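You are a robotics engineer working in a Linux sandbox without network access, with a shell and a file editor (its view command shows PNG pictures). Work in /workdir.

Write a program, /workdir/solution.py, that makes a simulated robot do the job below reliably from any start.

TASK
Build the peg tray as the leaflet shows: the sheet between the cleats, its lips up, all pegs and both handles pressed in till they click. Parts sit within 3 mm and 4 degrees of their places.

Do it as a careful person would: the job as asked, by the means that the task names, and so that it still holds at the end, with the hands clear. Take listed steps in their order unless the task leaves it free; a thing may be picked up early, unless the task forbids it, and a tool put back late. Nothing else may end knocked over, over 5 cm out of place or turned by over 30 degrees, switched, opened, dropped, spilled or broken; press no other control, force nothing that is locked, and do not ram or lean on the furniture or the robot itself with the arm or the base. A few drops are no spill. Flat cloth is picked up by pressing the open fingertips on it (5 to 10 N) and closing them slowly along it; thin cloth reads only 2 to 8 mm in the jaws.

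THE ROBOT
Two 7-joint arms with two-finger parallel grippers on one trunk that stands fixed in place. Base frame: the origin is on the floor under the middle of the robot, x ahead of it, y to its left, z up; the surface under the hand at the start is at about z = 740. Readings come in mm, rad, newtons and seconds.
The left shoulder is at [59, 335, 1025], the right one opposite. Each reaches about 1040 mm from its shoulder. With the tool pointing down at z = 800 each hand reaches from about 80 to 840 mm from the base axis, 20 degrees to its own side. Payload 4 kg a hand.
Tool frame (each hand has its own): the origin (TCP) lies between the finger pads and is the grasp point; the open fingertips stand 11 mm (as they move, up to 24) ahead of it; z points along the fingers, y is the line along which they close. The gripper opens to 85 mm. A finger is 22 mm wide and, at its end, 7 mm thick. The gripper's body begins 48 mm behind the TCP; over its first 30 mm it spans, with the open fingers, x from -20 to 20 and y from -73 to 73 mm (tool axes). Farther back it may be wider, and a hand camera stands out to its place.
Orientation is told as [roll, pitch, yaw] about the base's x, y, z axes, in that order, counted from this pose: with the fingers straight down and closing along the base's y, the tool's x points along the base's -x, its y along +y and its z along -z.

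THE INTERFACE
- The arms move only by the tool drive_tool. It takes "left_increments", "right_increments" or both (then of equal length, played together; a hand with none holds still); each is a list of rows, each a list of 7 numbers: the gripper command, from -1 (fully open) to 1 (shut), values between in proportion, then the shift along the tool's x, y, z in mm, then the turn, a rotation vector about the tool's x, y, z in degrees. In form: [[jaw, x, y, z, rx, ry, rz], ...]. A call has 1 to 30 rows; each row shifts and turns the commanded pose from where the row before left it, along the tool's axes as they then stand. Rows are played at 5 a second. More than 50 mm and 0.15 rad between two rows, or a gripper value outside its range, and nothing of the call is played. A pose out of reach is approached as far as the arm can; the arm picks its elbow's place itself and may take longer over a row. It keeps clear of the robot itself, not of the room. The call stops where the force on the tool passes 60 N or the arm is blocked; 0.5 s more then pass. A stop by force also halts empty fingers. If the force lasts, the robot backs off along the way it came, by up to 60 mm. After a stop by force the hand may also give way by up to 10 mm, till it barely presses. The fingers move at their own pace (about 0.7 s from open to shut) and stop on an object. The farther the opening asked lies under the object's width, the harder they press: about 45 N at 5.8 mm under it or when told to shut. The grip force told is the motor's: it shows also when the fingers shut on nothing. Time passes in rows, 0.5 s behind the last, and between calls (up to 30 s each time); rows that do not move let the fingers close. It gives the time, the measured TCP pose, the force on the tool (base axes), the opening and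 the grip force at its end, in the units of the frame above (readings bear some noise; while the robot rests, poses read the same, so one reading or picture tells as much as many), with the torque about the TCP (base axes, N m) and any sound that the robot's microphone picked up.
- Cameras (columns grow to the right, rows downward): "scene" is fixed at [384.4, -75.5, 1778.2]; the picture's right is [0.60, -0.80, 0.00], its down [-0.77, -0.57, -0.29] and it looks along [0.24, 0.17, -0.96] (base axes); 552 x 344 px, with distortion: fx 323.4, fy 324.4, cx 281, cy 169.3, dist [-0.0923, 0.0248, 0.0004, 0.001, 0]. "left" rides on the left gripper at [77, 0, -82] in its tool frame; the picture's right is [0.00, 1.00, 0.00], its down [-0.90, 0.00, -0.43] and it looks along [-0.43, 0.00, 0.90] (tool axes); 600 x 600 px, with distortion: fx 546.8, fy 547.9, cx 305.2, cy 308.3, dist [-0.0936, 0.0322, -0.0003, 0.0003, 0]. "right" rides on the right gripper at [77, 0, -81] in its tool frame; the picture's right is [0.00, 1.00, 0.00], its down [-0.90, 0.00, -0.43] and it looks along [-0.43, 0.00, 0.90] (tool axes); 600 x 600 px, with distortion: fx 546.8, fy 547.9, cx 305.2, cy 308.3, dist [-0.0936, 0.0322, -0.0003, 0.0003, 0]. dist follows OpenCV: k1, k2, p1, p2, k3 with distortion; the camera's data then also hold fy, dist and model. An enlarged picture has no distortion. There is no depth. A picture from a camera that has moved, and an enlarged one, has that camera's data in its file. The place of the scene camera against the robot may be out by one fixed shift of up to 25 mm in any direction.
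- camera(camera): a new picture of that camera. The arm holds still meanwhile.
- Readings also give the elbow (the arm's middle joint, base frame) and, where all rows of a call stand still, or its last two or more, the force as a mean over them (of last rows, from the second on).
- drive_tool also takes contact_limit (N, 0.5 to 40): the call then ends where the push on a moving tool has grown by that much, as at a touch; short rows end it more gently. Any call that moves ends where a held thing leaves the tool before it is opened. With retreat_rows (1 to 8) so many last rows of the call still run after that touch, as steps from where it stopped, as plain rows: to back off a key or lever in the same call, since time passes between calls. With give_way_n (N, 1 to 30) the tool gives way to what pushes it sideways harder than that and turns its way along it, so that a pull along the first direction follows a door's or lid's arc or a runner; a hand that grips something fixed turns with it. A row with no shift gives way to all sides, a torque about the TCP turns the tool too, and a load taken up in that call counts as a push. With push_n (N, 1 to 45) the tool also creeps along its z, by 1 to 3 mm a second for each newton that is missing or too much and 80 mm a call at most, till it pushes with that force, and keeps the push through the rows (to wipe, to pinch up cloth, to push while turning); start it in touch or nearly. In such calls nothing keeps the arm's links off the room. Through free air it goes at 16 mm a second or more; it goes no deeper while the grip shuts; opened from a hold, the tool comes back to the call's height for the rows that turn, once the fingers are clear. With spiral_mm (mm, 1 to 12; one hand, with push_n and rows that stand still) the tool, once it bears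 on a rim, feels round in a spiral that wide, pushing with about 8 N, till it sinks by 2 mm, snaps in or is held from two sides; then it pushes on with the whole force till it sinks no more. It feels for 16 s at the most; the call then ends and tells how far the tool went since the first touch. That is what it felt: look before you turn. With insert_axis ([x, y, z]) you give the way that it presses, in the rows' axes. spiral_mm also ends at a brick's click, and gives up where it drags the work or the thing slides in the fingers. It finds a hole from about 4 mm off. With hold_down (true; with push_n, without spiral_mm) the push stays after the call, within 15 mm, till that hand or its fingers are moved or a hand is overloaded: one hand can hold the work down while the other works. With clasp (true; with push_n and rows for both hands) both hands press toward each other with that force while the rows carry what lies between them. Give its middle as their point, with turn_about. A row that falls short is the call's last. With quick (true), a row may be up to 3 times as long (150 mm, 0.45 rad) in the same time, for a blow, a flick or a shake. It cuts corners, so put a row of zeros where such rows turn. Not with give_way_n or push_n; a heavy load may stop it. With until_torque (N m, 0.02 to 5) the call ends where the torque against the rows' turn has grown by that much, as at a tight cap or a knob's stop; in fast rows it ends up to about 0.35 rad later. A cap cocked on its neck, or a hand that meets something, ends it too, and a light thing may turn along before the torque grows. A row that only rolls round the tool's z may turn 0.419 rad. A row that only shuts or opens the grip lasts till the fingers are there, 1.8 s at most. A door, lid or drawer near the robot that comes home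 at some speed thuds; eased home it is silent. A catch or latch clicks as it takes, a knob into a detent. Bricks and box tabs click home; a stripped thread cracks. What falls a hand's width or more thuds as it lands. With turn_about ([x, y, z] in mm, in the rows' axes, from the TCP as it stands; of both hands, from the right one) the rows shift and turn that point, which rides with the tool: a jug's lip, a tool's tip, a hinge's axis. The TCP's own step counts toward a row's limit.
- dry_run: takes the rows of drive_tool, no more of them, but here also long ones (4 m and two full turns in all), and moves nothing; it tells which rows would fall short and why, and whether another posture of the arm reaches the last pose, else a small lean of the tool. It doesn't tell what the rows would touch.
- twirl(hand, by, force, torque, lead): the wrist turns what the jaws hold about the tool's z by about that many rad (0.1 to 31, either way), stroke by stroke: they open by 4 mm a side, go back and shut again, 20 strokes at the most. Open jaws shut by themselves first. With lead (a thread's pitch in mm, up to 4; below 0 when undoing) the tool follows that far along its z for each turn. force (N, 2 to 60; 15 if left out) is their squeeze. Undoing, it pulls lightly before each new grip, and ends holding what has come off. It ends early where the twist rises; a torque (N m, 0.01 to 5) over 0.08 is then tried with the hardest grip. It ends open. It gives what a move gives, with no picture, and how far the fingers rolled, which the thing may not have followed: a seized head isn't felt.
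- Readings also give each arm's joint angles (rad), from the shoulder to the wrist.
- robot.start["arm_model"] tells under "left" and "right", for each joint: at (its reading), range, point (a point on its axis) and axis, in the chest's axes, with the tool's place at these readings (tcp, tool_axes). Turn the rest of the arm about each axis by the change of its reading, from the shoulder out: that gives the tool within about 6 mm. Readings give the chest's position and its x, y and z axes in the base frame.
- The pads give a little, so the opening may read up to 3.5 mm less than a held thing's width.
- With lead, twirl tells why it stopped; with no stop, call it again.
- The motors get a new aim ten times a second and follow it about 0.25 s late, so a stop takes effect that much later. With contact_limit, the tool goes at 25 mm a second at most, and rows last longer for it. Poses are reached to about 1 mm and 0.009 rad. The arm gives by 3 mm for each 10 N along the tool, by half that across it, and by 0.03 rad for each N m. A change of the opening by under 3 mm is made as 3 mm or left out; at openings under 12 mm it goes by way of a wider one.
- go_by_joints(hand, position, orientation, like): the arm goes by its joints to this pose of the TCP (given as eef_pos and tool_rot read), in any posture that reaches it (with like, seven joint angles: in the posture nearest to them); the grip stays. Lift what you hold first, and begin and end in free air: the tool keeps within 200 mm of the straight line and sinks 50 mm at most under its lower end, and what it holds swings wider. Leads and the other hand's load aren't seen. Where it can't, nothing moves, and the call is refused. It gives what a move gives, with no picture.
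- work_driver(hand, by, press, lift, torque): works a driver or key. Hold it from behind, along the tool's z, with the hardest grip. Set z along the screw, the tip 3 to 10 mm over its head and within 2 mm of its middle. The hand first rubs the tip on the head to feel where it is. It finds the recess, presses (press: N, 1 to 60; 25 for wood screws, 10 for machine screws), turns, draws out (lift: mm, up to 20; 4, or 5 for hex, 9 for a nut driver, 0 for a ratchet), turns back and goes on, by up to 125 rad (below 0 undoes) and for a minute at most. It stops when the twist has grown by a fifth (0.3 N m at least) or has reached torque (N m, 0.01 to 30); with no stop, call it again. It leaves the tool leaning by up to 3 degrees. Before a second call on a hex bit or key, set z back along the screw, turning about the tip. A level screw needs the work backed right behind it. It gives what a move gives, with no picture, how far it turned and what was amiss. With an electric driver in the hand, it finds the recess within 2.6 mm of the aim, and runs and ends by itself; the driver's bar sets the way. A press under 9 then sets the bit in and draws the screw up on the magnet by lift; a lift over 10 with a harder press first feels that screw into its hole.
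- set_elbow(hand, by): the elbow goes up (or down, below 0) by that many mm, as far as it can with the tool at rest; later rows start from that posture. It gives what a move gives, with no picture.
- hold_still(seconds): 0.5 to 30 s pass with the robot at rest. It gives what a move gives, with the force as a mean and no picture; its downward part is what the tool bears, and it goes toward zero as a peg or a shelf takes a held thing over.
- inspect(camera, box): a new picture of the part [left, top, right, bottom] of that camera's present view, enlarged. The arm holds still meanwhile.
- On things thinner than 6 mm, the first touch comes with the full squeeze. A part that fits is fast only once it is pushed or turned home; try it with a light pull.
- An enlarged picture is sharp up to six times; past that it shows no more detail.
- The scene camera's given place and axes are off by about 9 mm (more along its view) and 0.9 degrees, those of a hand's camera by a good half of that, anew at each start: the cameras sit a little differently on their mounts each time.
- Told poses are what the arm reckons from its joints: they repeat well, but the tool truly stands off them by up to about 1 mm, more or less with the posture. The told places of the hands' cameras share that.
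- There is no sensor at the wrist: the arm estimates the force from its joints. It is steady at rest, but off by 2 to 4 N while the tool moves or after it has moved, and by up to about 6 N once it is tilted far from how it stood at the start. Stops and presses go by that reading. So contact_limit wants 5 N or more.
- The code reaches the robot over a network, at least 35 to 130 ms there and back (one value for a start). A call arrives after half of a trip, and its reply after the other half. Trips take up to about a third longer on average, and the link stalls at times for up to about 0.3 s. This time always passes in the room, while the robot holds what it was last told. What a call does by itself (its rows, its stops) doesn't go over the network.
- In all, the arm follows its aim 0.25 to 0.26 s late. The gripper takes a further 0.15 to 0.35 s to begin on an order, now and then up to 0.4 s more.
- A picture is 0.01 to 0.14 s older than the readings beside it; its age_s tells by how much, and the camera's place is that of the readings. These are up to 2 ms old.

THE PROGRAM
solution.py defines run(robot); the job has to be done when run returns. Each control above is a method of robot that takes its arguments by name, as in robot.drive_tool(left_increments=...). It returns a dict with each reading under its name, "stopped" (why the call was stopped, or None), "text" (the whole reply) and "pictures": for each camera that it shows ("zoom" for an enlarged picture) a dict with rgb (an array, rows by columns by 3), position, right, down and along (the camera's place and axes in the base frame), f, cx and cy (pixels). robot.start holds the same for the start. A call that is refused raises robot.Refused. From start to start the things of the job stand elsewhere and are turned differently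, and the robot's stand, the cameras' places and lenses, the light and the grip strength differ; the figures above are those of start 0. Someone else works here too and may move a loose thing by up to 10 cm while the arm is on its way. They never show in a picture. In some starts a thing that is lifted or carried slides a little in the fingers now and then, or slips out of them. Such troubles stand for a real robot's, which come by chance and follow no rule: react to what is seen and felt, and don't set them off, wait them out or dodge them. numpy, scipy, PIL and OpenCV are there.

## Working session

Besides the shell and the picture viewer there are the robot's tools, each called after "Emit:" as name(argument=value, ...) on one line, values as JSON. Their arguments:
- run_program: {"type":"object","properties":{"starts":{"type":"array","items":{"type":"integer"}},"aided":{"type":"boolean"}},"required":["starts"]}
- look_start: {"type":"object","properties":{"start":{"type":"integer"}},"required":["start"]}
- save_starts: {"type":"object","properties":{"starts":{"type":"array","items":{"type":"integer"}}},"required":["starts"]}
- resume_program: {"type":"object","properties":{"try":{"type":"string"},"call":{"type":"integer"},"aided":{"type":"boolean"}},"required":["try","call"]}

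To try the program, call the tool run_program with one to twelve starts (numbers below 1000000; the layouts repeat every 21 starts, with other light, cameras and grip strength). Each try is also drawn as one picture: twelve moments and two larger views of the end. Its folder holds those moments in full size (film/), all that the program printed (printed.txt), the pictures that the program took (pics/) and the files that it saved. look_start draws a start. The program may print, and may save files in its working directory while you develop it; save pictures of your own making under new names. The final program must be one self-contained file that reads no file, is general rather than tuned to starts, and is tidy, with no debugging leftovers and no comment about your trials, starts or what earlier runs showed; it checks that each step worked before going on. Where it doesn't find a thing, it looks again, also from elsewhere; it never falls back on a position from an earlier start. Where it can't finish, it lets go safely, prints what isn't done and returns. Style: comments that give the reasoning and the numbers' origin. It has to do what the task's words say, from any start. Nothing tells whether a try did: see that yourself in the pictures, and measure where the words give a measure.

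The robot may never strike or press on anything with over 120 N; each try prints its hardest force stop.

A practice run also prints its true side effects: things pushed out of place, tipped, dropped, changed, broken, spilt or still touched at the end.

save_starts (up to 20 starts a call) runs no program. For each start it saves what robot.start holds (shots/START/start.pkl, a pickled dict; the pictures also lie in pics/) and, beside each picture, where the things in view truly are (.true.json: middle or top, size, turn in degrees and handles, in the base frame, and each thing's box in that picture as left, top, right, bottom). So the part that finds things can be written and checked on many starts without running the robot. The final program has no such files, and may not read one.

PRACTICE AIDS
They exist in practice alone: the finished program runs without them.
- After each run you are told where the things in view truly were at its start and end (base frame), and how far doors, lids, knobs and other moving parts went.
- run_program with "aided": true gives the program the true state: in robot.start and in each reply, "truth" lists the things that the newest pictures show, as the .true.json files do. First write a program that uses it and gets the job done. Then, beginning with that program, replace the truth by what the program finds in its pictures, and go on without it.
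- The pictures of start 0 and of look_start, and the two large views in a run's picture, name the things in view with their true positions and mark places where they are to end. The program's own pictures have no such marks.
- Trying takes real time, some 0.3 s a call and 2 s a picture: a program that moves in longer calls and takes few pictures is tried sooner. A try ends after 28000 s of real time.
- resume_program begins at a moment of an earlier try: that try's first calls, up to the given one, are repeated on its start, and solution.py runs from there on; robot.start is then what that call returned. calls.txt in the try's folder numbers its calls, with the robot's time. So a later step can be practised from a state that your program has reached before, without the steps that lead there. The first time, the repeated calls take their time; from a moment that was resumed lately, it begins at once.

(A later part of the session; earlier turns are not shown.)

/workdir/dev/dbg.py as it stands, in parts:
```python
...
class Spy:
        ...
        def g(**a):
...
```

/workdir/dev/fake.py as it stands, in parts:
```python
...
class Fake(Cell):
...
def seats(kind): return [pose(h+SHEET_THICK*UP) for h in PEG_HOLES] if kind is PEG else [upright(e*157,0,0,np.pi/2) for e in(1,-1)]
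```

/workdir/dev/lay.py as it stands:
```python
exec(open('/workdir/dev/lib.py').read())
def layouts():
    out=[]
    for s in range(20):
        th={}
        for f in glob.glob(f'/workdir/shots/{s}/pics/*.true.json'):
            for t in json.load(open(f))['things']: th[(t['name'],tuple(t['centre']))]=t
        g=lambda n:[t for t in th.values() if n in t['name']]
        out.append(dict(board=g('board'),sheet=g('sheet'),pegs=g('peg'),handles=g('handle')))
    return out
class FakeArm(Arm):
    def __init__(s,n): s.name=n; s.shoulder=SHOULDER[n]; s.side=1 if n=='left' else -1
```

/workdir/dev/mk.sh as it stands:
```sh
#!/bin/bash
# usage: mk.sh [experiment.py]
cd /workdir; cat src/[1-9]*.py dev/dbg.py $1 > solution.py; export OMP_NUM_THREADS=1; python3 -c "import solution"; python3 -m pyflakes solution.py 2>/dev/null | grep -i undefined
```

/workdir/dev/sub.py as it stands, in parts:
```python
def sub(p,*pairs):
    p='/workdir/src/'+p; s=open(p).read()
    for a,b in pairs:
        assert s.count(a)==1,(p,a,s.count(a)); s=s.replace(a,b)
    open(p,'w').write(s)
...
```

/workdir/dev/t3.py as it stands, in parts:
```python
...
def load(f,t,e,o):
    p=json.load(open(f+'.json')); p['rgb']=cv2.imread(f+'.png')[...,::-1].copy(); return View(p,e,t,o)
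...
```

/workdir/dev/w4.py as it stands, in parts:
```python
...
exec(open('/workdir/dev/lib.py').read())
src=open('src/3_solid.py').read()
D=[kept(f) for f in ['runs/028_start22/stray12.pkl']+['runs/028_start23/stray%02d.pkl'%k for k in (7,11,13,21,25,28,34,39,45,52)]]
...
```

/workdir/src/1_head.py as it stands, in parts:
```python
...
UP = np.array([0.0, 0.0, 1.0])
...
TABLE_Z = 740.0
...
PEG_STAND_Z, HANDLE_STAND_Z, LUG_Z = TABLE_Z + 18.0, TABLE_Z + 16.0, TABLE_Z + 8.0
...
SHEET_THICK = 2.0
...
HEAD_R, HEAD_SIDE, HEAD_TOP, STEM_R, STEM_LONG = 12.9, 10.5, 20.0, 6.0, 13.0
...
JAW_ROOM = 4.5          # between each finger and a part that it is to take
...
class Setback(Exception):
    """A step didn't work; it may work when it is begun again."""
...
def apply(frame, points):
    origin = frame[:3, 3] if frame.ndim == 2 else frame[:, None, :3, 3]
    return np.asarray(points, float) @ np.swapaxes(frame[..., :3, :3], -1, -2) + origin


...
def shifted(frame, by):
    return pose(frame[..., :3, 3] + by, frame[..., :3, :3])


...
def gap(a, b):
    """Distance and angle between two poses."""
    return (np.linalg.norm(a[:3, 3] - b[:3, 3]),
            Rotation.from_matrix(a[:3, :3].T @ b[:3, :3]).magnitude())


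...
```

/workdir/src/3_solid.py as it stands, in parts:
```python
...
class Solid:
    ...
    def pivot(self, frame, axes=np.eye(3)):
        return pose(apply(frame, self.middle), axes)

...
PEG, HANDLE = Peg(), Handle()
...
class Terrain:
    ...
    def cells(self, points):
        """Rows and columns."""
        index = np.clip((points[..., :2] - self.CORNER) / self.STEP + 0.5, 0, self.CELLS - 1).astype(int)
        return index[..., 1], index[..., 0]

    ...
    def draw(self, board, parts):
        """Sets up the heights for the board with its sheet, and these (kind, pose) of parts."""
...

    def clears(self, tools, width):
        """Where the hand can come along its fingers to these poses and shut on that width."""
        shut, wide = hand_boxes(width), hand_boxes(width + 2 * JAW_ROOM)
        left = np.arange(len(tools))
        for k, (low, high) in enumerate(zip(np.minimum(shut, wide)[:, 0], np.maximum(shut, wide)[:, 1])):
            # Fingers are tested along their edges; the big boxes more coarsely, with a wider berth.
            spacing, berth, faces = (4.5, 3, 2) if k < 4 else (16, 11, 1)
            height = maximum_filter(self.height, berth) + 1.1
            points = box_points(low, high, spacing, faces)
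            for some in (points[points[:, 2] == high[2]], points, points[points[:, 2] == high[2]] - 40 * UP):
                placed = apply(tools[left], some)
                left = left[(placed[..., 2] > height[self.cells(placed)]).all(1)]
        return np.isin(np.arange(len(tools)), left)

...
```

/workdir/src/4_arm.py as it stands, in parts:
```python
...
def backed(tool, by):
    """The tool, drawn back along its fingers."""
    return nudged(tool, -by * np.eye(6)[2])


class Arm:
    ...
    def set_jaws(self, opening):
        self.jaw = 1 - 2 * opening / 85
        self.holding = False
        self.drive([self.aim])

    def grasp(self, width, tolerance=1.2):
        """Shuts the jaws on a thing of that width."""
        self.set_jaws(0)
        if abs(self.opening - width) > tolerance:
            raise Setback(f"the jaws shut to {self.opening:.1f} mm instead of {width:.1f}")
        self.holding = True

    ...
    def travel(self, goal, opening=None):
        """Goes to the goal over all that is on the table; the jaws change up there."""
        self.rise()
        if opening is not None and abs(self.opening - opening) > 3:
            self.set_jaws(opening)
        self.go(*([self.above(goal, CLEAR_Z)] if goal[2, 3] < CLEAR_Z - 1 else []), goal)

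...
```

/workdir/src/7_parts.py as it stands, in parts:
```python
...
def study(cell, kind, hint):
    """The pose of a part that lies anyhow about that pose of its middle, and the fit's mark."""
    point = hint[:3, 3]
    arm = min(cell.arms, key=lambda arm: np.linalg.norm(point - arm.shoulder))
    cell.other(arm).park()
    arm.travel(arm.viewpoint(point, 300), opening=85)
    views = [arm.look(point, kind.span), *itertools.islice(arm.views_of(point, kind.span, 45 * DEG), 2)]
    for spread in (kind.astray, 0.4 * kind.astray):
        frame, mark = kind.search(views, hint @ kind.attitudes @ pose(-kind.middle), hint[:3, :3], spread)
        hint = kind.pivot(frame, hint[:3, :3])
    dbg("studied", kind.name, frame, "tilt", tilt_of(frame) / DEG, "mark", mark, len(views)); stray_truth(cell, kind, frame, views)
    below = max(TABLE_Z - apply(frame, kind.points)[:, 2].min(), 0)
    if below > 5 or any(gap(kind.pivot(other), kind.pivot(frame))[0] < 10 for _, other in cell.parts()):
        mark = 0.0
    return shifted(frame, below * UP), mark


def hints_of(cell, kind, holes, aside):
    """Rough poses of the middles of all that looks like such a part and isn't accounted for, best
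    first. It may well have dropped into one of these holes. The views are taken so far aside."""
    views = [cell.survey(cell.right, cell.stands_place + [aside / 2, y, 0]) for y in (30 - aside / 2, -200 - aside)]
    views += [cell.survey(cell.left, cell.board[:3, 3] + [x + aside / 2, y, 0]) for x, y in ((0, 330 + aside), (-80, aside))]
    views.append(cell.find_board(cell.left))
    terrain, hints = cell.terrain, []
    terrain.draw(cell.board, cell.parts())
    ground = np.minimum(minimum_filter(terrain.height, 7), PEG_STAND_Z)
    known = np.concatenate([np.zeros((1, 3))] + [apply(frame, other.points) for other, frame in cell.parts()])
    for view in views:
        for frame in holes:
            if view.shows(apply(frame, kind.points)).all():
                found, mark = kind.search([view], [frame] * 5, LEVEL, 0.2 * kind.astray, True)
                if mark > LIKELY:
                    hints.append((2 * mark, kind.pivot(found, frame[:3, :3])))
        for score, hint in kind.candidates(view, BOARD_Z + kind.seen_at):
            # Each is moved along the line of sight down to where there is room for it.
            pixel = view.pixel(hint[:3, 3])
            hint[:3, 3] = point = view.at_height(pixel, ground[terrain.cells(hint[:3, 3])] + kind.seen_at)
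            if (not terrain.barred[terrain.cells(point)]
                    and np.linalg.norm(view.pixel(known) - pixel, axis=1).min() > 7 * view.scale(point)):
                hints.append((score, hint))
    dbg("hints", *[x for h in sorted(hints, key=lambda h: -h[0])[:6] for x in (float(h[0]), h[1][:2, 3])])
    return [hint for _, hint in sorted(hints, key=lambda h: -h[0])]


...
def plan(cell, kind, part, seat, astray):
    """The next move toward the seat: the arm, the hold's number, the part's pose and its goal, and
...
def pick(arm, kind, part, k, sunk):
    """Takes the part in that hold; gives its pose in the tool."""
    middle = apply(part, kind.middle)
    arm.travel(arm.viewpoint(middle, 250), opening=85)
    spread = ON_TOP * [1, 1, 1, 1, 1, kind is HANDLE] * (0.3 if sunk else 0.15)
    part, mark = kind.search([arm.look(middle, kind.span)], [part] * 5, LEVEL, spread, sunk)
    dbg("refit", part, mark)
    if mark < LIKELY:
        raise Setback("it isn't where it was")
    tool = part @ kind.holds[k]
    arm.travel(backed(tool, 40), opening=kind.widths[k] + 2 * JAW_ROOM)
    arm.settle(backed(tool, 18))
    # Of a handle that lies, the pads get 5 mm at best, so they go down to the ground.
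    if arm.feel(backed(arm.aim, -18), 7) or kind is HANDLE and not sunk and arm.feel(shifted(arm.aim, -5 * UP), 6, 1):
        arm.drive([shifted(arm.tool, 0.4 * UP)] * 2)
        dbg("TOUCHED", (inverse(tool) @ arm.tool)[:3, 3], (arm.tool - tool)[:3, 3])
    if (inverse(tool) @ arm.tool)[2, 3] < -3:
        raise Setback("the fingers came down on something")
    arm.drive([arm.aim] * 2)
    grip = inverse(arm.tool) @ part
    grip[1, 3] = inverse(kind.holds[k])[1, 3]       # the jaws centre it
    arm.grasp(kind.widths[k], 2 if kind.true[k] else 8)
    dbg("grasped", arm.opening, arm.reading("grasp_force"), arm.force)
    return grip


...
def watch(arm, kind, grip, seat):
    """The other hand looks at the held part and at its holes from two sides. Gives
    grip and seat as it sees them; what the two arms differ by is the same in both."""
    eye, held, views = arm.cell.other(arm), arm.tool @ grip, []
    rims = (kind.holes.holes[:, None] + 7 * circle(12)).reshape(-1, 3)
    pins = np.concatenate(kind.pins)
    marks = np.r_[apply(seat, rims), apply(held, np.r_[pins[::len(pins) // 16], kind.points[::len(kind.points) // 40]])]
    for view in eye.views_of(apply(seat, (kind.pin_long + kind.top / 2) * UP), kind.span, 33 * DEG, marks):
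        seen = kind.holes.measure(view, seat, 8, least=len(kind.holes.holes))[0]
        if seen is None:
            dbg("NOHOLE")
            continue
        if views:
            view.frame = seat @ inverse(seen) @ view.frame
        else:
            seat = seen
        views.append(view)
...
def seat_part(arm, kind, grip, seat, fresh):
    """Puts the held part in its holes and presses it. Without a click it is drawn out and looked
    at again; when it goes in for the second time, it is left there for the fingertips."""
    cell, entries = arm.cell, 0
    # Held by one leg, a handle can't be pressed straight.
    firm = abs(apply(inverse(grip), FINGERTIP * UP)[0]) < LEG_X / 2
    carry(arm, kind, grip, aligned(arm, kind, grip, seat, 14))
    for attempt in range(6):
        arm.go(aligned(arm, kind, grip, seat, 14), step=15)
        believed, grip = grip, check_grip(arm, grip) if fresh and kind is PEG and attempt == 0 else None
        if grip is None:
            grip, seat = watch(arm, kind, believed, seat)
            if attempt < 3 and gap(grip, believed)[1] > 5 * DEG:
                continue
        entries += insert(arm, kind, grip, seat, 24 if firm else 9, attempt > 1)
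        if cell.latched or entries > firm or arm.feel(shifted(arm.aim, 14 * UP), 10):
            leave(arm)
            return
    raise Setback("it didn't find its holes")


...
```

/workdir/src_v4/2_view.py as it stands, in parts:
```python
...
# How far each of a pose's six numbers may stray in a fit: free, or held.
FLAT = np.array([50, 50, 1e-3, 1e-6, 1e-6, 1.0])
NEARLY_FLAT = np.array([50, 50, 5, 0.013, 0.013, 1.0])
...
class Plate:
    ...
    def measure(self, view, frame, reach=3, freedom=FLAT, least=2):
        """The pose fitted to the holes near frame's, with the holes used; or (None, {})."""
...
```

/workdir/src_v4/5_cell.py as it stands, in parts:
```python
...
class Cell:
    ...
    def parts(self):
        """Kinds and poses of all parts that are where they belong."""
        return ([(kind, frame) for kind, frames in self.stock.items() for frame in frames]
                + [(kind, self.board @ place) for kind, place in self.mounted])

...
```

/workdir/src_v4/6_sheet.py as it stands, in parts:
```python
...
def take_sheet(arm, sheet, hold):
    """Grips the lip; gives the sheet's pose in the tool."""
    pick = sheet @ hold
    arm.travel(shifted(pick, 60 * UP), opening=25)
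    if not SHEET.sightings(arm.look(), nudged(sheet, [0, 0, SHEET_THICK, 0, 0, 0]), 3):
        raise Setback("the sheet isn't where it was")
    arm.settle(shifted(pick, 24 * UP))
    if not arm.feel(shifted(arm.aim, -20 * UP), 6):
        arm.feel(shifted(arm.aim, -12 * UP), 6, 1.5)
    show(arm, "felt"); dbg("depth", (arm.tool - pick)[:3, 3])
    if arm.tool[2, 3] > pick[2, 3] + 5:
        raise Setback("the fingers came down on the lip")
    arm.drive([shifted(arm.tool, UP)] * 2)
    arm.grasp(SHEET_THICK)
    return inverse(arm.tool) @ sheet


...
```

```bash
cd /workdir; cat dev/fake.py; cat dev/sum.sh; cat dev/sub.py; ls runs | tail -12; grep -n "studied\|SETBACK\|true-found" runs/032_start6/log.txt | tail -20
```

```text
exec(open('/workdir/dev/lay.py').read())
import re
FakeArm.could=lambda s,*a: True
def dbg(*a):
    def f(x):
        if isinstance(x,np.ndarray) and x.shape==(4,4):
            return '<%s y%.1f t%.1f>'%(np.round(x[:3,3],1),yaw_of(x[:3,:3]@POINTING_DOWN if x[2,2]<0 else x)/DEG,min(tilt_of(x),np.pi-tilt_of(x))/DEG)
        return '%.2f'%x if isinstance(x,float) else str(x)
    if VERBOSE: print(*map(f,a))
VERBOSE=True
class Fake(Cell):
    def __init__(c,run):
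        d='/workdir/runs/'+run; board,lm,rm,le,re_=pickle.load(open(d+'/state.pkl','rb'))
        c.arms=c.left,c.right=FakeArm('left'),FakeArm('right'); c.board=board; c.terrain=Terrain(); c.mounted=[]
        for a in c.arms: a.cell=c
        L=[l for l in open(d+'/log.txt') if l.startswith('found')][0]
        F=[upright(*map(float,m[0].split()),float(m[1])*DEG) for m in re.findall(r'<\[([^\]]*)\] y(\S+)',L)]
        c.stock={PEG:F[:6],HANDLE:F[6:]}
        first=[int(l.split()[2]) for l in open(d+'/log.txt') if l.startswith('PART')][0]
        for f in sorted(glob.glob(d+'/pics/*.json')):
            h=f[:-5].split('_')[-1]; n=int(os.path.basename(f).split('_')[0])
            if h in('left','right') and n>=first-8:
                p=json.load(open(f))
                if p['along'][2]<-0.97 and p['position'][2]>1120: c.terrain.learn(lp(f[:-5],le if h=='left' else re_))
        for kind,frames in c.stock.items(): c.terrain.stands[c.terrain.under(apply(np.array(frames),kind.points).reshape(-1,3),36)]=kind.stand_z
        c.stands_place=np.mean(F,0)[:3,3]
        c.terrain.draw(c.board,c.parts())
    def picture(c,extra=None):
        t=c.terrain; im=np.clip((t.height-TABLE_Z)*4+60,0,255).astype(np.uint8); im=np.dstack([im]*3); im[~t.seen]=(0,0,90); im[t.barred,0]=160
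        if extra is not None: im[t.cells(extra)]=(0,255,0)
        return np.ascontiguousarray(im.transpose(1,0,2)[::-1,::-1])
def seats(kind): return [pose(h+SHEET_THICK*UP) for h in PEG_HOLES] if kind is PEG else [upright(e*157,0,0,np.pi/2) for e in(1,-1)]
#!/bin/bash
# usage: sum.sh RUN [extra pattern]
cd /workdir; for d in $(ls -d runs/$1_start* | sort -t t -k3 -n); do echo "== $d"; grep -E "SETBACK|NOTE|MOVED|SLID|SPIRAL|TAMPED|UNSEEN|DONE|pressed False|SHORT|STOPPED${2:+|$2}" $d/log.txt | cut -c1-${W:-260}; done
def sub(p,*pairs):
    p='/workdir/src/'+p; s=open(p).read()
    for a,b in pairs:
        assert s.count(a)==1,(p,a,s.count(a)); s=s.replace(a,b)
    open(p,'w').write(s)
def between(p,a,b,new):
    p='/workdir/src/'+p; s=open(p).read(); i=s.index(a); j=len(s) if b is None else s.index(b,i)
    open(p,'w').write(s[:i]+new+s[j:])
031_start2
031_start3
031_start6
031_start9
032_start10
032_start11
032_start14
032_start2
032_start3
032_start6
032_start8
032_start9
90:   #8 true-found [ 0.84 -2.02  2.42] tilt 1 0.94 WRONG
102:SETBACK part 7 induced 381
106:studied handle <[636.7 228.  763.8] y-126.6 t87.5> tilt 92.54 mark 0.57 3
107:   #9 true-found [-0.25  0.92  1.07] tilt 92 
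110:studied handle <[805.1 101.3 814.3] y-124.6 t39.2> tilt 140.83 mark 0.41 3
111:   #10 true-found [ -6.97  -9.55 -24.55] tilt 0 WRONG
114:studied handle <[700.3 302.  739.6] y145.6 t42.1> tilt 42.12 mark 0.41 3
115:   #11 true-found [-41.11 -73.44  10.26] tilt 92 WRONG
118:studied handle <[738.1 203.6 803. ] y-34.5 t44.4> tilt 135.58 mark 0.39 3
119:   #12 true-found [-93.62   3.36 -25.42] tilt 92 WRONG
120:SETBACK part 7 it can't be reached 431
124:studied handle <[634.9 228.8 761.2] y56.1 t88.4> tilt 88.41 mark 0.58 3
125:   #13 true-found [1.49 0.07 2.27] tilt 92 WRONG
128:studied handle <[841.9  58.9 744.6] y55.4 t37.0> tilt 37.00 mark 0.40 3
129:   #14 true-found [-24.47  19.7   15.27] tilt 0 WRONG
132:studied handle <[683.4 276.3 729. ] y145.6 t1.6> tilt 1.59 mark 0.46 3
133:   #15 true-found [-31.72 -58.73  16.03] tilt 92 WRONG
136:studied handle <[737.7 203.1 802.5] y-34.5 t45.5> tilt 134.47 mark 0.39 3
137:   #16 true-found [-93.29   3.68 -25.17] tilt 92 WRONG
138:SETBACK part 7 it can't be reached 473
```

```bash
cd /workdir; cat dev/w1.py; export OMP_NUM_THREADS=1; python3 dev/w1.py runs/032_start6/stray09.pkl runs/032_start6/stray13.pkl; python3 - <<'E'
import pickle
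for n in('09','13'): print(pickle.load(open('/workdir/runs/032_start6/stray%s.pkl'%n,'rb'))['truth'])
E
```

```text
exec(open('/workdir/dev/lib.py').read())
ims=[]
for f in sys.argv[1:]:
    d=kept(f)
    for v in d['views']:
        im=draw(v,[(d['kind'],d['frame'],False)])
        if 'seat' in d: im=dots(v,apply(d['seat'],(d['kind'].holes.holes[:,None]+d['kind'].holes.radii[0]*circle(24)).reshape(-1,3)),im)
        ims.append(im)
save(ims,2 if 'watch' in f else 3)
{'name': 'carrying handle', 'centre': [652.0, 218.0, 764.0], 'size': [13.0, 113.0, 60.0], 'yaw': 145.0, 'tilt': 92, 'foot_top_z': [756.0, 771.0]}
{'name': 'carrying handle', 'centre': [652.0, 218.0, 764.0], 'size': [13.0, 113.0, 60.0], 'yaw': 145.0, 'tilt': 92, 'foot_top_z': [756.0, 771.0]}
```

View /tmp/a.png

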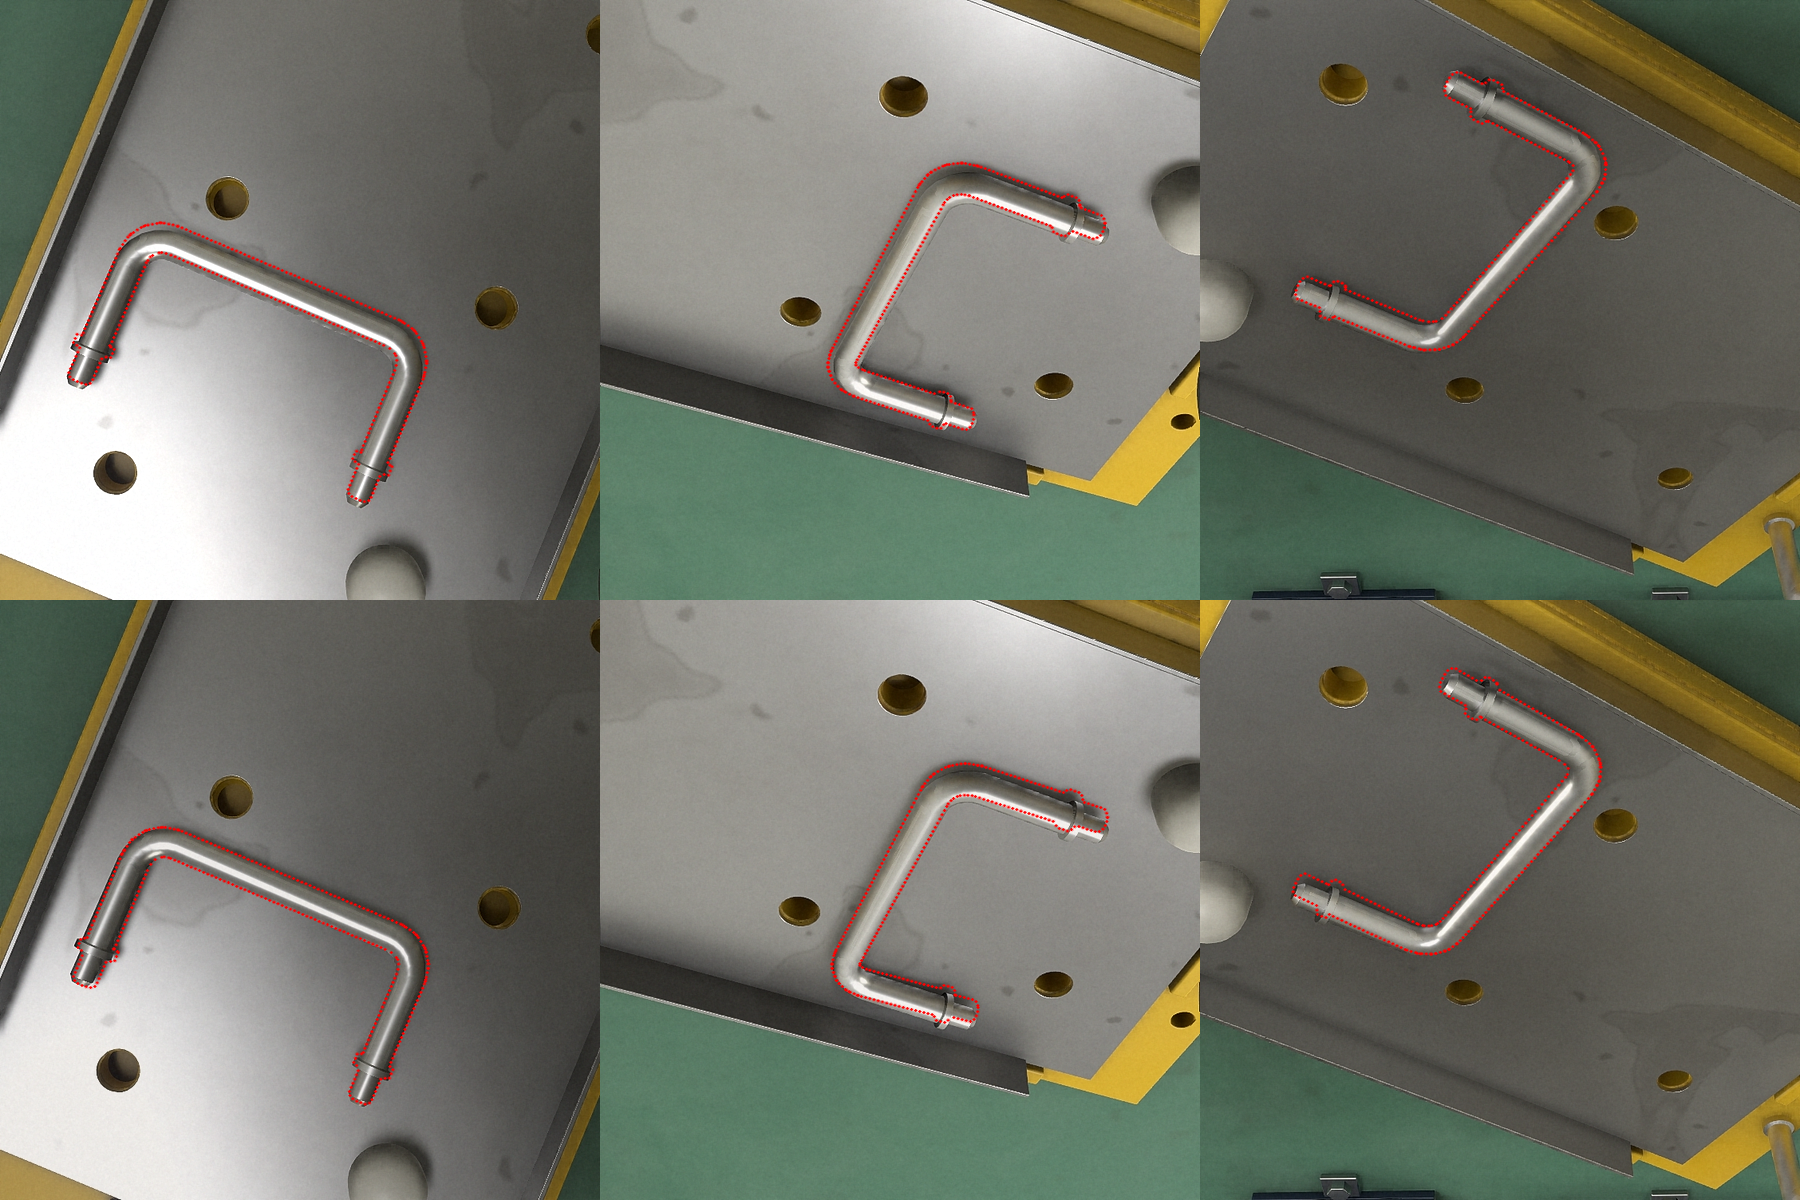

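```bash
cd /workdir; export OMP_NUM_THREADS=1 OPENBLAS_NUM_THREADS=1; cp -r src src_v5; dev/mk.sh; cat > /tmp/t1.py <<'E'
exec(open('/workdir/dev/fake.py').read())
c=Fake('032_start6')
c.stock[PEG].pop(0); c.stock[HANDLE].pop(0)
print([l for l in open('/workdir/runs/032_start6/log.txt') if l.startswith('PART') or l.startswith('plan')])
for mounted in ([], [(PEG,seats(PEG)[0])]):
  c.mounted=mounted; c.terrain.draw(c.board,c.parts())
  for n in ('09','13'):
    f=pickle.load(open('/workdir/runs/032_start6/stray%s.pkl'%n,'rb'))['frame']
    P=apply(f,np.concatenate(HANDLE.body)); g=np.minimum(minimum_filter(c.terrain.height,7),PEG_STAND_Z)
    s=(g[c.terrain.cells(P)]-P[:,2]).max(); print(n,'sunk',s)
    for up in (0,s):
        for seat in seats(HANDLE):
            try: plan(c,HANDLE,shifted(f,up*UP),c.board@seat,True)
            except Setback as e: print(up,e)
E
python3 /tmp/t1.py
```

```text
['PART 5 72 150.50\n', 'plan left stop 0 cost 0.36 true True hold <[ 0.   0.  24.3] y0.0 t0.0> pick <[604.7 -52.5 782.3] y141.0 t0.0> put <[568.1 191.1 782.3] y165.3 t0.0> goal tilt 0.00\n', 'plan left stop 19 cost 4.79 true True hold <[14.4  0.   7.8] y0.0 t85.0> pick <[574.9  67.4 768.1] y179.1 t5.2> put <[660.  505.1 767.5] y90.0 t27.0> goal tilt 58.00\n', 'plan left stop 0 cost 2.15 true True hold <[-3.4  0.  25.7] y0.0 t10.0> pick <[660.  482.  767.3] y-95.6 t48.8> put <[571.5 190.1 783.7] y165.3 t10.0> goal tilt 0.00\n', 'PART 6 186 482.60\n', 'plan left stop 0 cost 1.57 true True hold <[-2.2  3.2 53.8] y-178.1 t21.5> pick <[737.3 -62.2 809.8] y-178.3 t21.5> put <[803.5  84.9 809.8] y-122.8 t21.5> goal tilt 0.00\n', 'plan left stop 2 cost 9.02 true True hold <[ 52.3 -21.5  19.7] y-84.0 t84.0> pick <[729.9 -31.3 778.8] y106.5 t19.8> put <[625.  460.1 767.4] y119.6 t7.2> goal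 tilt 92.00\n', 'plan left stop 0 cost 4.77 true True hold <[ 50.  -21.4  29.5] y-90.0 t54.0> pick <[632.5 452.5 767.1] y119.6 t38.2> put <[761.3  55.9 785.5] y145.3 t54.0> goal tilt 0.00\n', 'PART 7 362 910.50\n', 'plan right stop 0 cost 0.98 true True hold <[ 3.2  0.  54. ] y0.0 t18.0> pick <[ 735.4 -135.5  810. ] y-179.9 t18.0> put <[546.9 261.2 810. ] y-124.5 t18.0> goal tilt 0.00\n']
09 sunk 2.1747117701060006
0 it can't be reached
0 it can't be reached
plan left stop 1 cost 7.20 true True hold <[  0.  -20.3  44. ] y0.0 t90.0> pick <[673.1 201.8 784.3] y-125.1 t2.9> put <[660.  459.3 765.4] y-180.0 t2.0> goal tilt 92.00
plan left stop 2 cost 7.10 true True hold <[  0.  -20.3  44. ] y0.0 t90.0> pick <[673.1 201.8 784.3] y-125.1 t2.9> put <[682.3 465.3 765.4] y-150.0 t2.0> goal tilt 92.00
13 sunk 4.163386392578786
0 it can't be reached
0 it can't be reached
plan left stop 1 cost 7.17 true True hold <[  0.  -20.3  44. ] y0.0 t90.0> pick <[670.3 203.7 786.9] y-124.9 t1.9> put <[660.  459.3 765.4] y-180.0 t2.0> goal tilt 92.00
plan left stop 2 cost 7.07 true True hold <[  0.  -20.3  44. ] y0.0 t90.0> pick <[670.3 203.7 786.9] y-124.9 t1.9> put <[682.3 465.3 765.4] y-150.0 t2.0> goal tilt 92.00
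09 sunk 2.1747117701060006
0 it can't be reached
0 it can't be reached
plan left stop 1 cost 7.20 true True hold <[  0.  -20.3  44. ] y0.0 t90.0> pick <[673.1 201.8 784.3] y-125.1 t2.9> put <[660.  459.3 765.4] y-180.0 t2.0> goal tilt 92.00
plan left stop 2 cost 7.10 true True hold <[  0.  -20.3  44. ] y0.0 t90.0> pick <[673.1 201.8 784.3] y-125.1 t2.9> put <[682.3 465.3 765.4] y-150.0 t2.0> goal tilt 92.00
13 sunk 4.163386392578786
0 it can't be reached
0 it can't be reached
plan left stop 1 cost 7.17 true True hold <[  0.  -20.3  44. ] y0.0 t90.0> pick <[670.3 203.7 786.9] y-124.9 t1.9> put <[660.  459.3 765.4] y-180.0 t2.0> goal tilt 92.00
plan left stop 2 cost 7.07 true True hold <[  0.  -20.3  44. ] y0.0 t90.0> pick <[670.3 203.7 786.9] y-124.9 t1.9> put <[682.3 465.3 765.4] y-150.0 t2.0> goal tilt 92.00
```

```bash
cd /workdir; export OMP_NUM_THREADS=1 OPENBLAS_NUM_THREADS=1; cat > /tmp/ed.py <<'E'
exec(open('/workdir/dev/sub.py').read())
sub('3_solid.py',('''    def clears(self, tools, width):''','''    def ground(self, points):
        """The height of the face that a part would lie on there; lips, cleats and parts are too narrow."""
        return np.minimum(minimum_filter(self.height, 7), PEG_STAND_Z)[self.cells(points)]

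    def clears(self, tools, width):'''))
sub('7_parts.py',('''    below = max(TABLE_Z - apply(frame, kind.points)[:, 2].min(), 0)
    if below > 5 or any(gap(kind.pivot(other), kind.pivot(frame))[0] < 10 for _, other in cell.parts()):
        mark = 0.0
    return shifted(frame, below * UP), mark
''','''    # A fit may come out up to 5 mm low. Pins can go into holes, but nothing goes into the table.
    body = apply(frame, np.concatenate(kind.body))
    in_ground = (cell.terrain.ground(body) - body[:, 2]).max()
    below = max(TABLE_Z - apply(frame, kind.points)[:, 2].min(), in_ground * (in_ground < 5), 0)
    if below > 5 or any(gap(kind.pivot(other), kind.pivot(frame))[0] < 10 for _, other in cell.parts()):
        mark = 0.0
    return shifted(frame, below * UP), mark
'''),
('''    ground = np.minimum(minimum_filter(terrain.height, 7), PEG_STAND_Z)
''',''),
('ground[terrain.cells(hint[:3, 3])] + kind.seen_at','terrain.ground(hint[:3, 3]) + kind.seen_at'),
('''    arm.grasp(kind.widths[k], 2 if kind.true[k] else 8)
''','''    width = kind.widths[k]
    arm.grasp(*((width - 2, width + 2) if kind.true[k] else (2 * STEM_R - 2, width + 5)))
'''),
('''    tool = part @ kind.holds[k]
    arm.travel(backed(tool, 40), opening=kind.widths[k] + 2 * JAW_ROOM)''','''    tool, width = part @ kind.holds[k], kind.widths[k]
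    arm.travel(backed(tool, 40), opening=width + 2 * JAW_ROOM)'''),
('''    width = kind.widths[k]
    arm.grasp''','''    arm.grasp'''),
('kind.holes.measure(view, seat, 8, least=len(kind.holes.holes))[0]','kind.holes.measure(view, seat, 8, least=1)[0]'),
('24 if firm else 9, attempt > 1)','24 if firm else 9, attempt > firm)'),
)
sub('4_arm.py',('''    def grasp(self, width, tolerance=1.2):
        """Shuts the jaws on a thing of that width."""
        self.set_jaws(0)
        if abs(self.opening - width) > tolerance:
            raise Setback(f"the jaws shut to {self.opening:.1f} mm instead of {width:.1f}")''','''    def grasp(self, least, most):
        """Shuts the jaws on a thing whose width lies between these."""
        self.set_jaws(0)
        if not least < self.opening < most:
            raise Setback(f"the jaws shut to {self.opening:.1f} mm instead of {least:.1f} to {most:.1f}")'''))
sub('6_sheet.py',('arm.grasp(SHEET_THICK)','arm.grasp(SHEET_THICK - 1.2, SHEET_THICK + 1.2)'))
sub('2_view.py',('FLAT = np.array([50, 50, 1e-3, 1e-6, 1e-6, 1.0])','FLAT = np.array([50, 50, 1e-3, 1e-6, 1e-6, 0.1])'))
E
python3 /tmp/ed.py; dev/mk.sh
```

```text
(no output)
```

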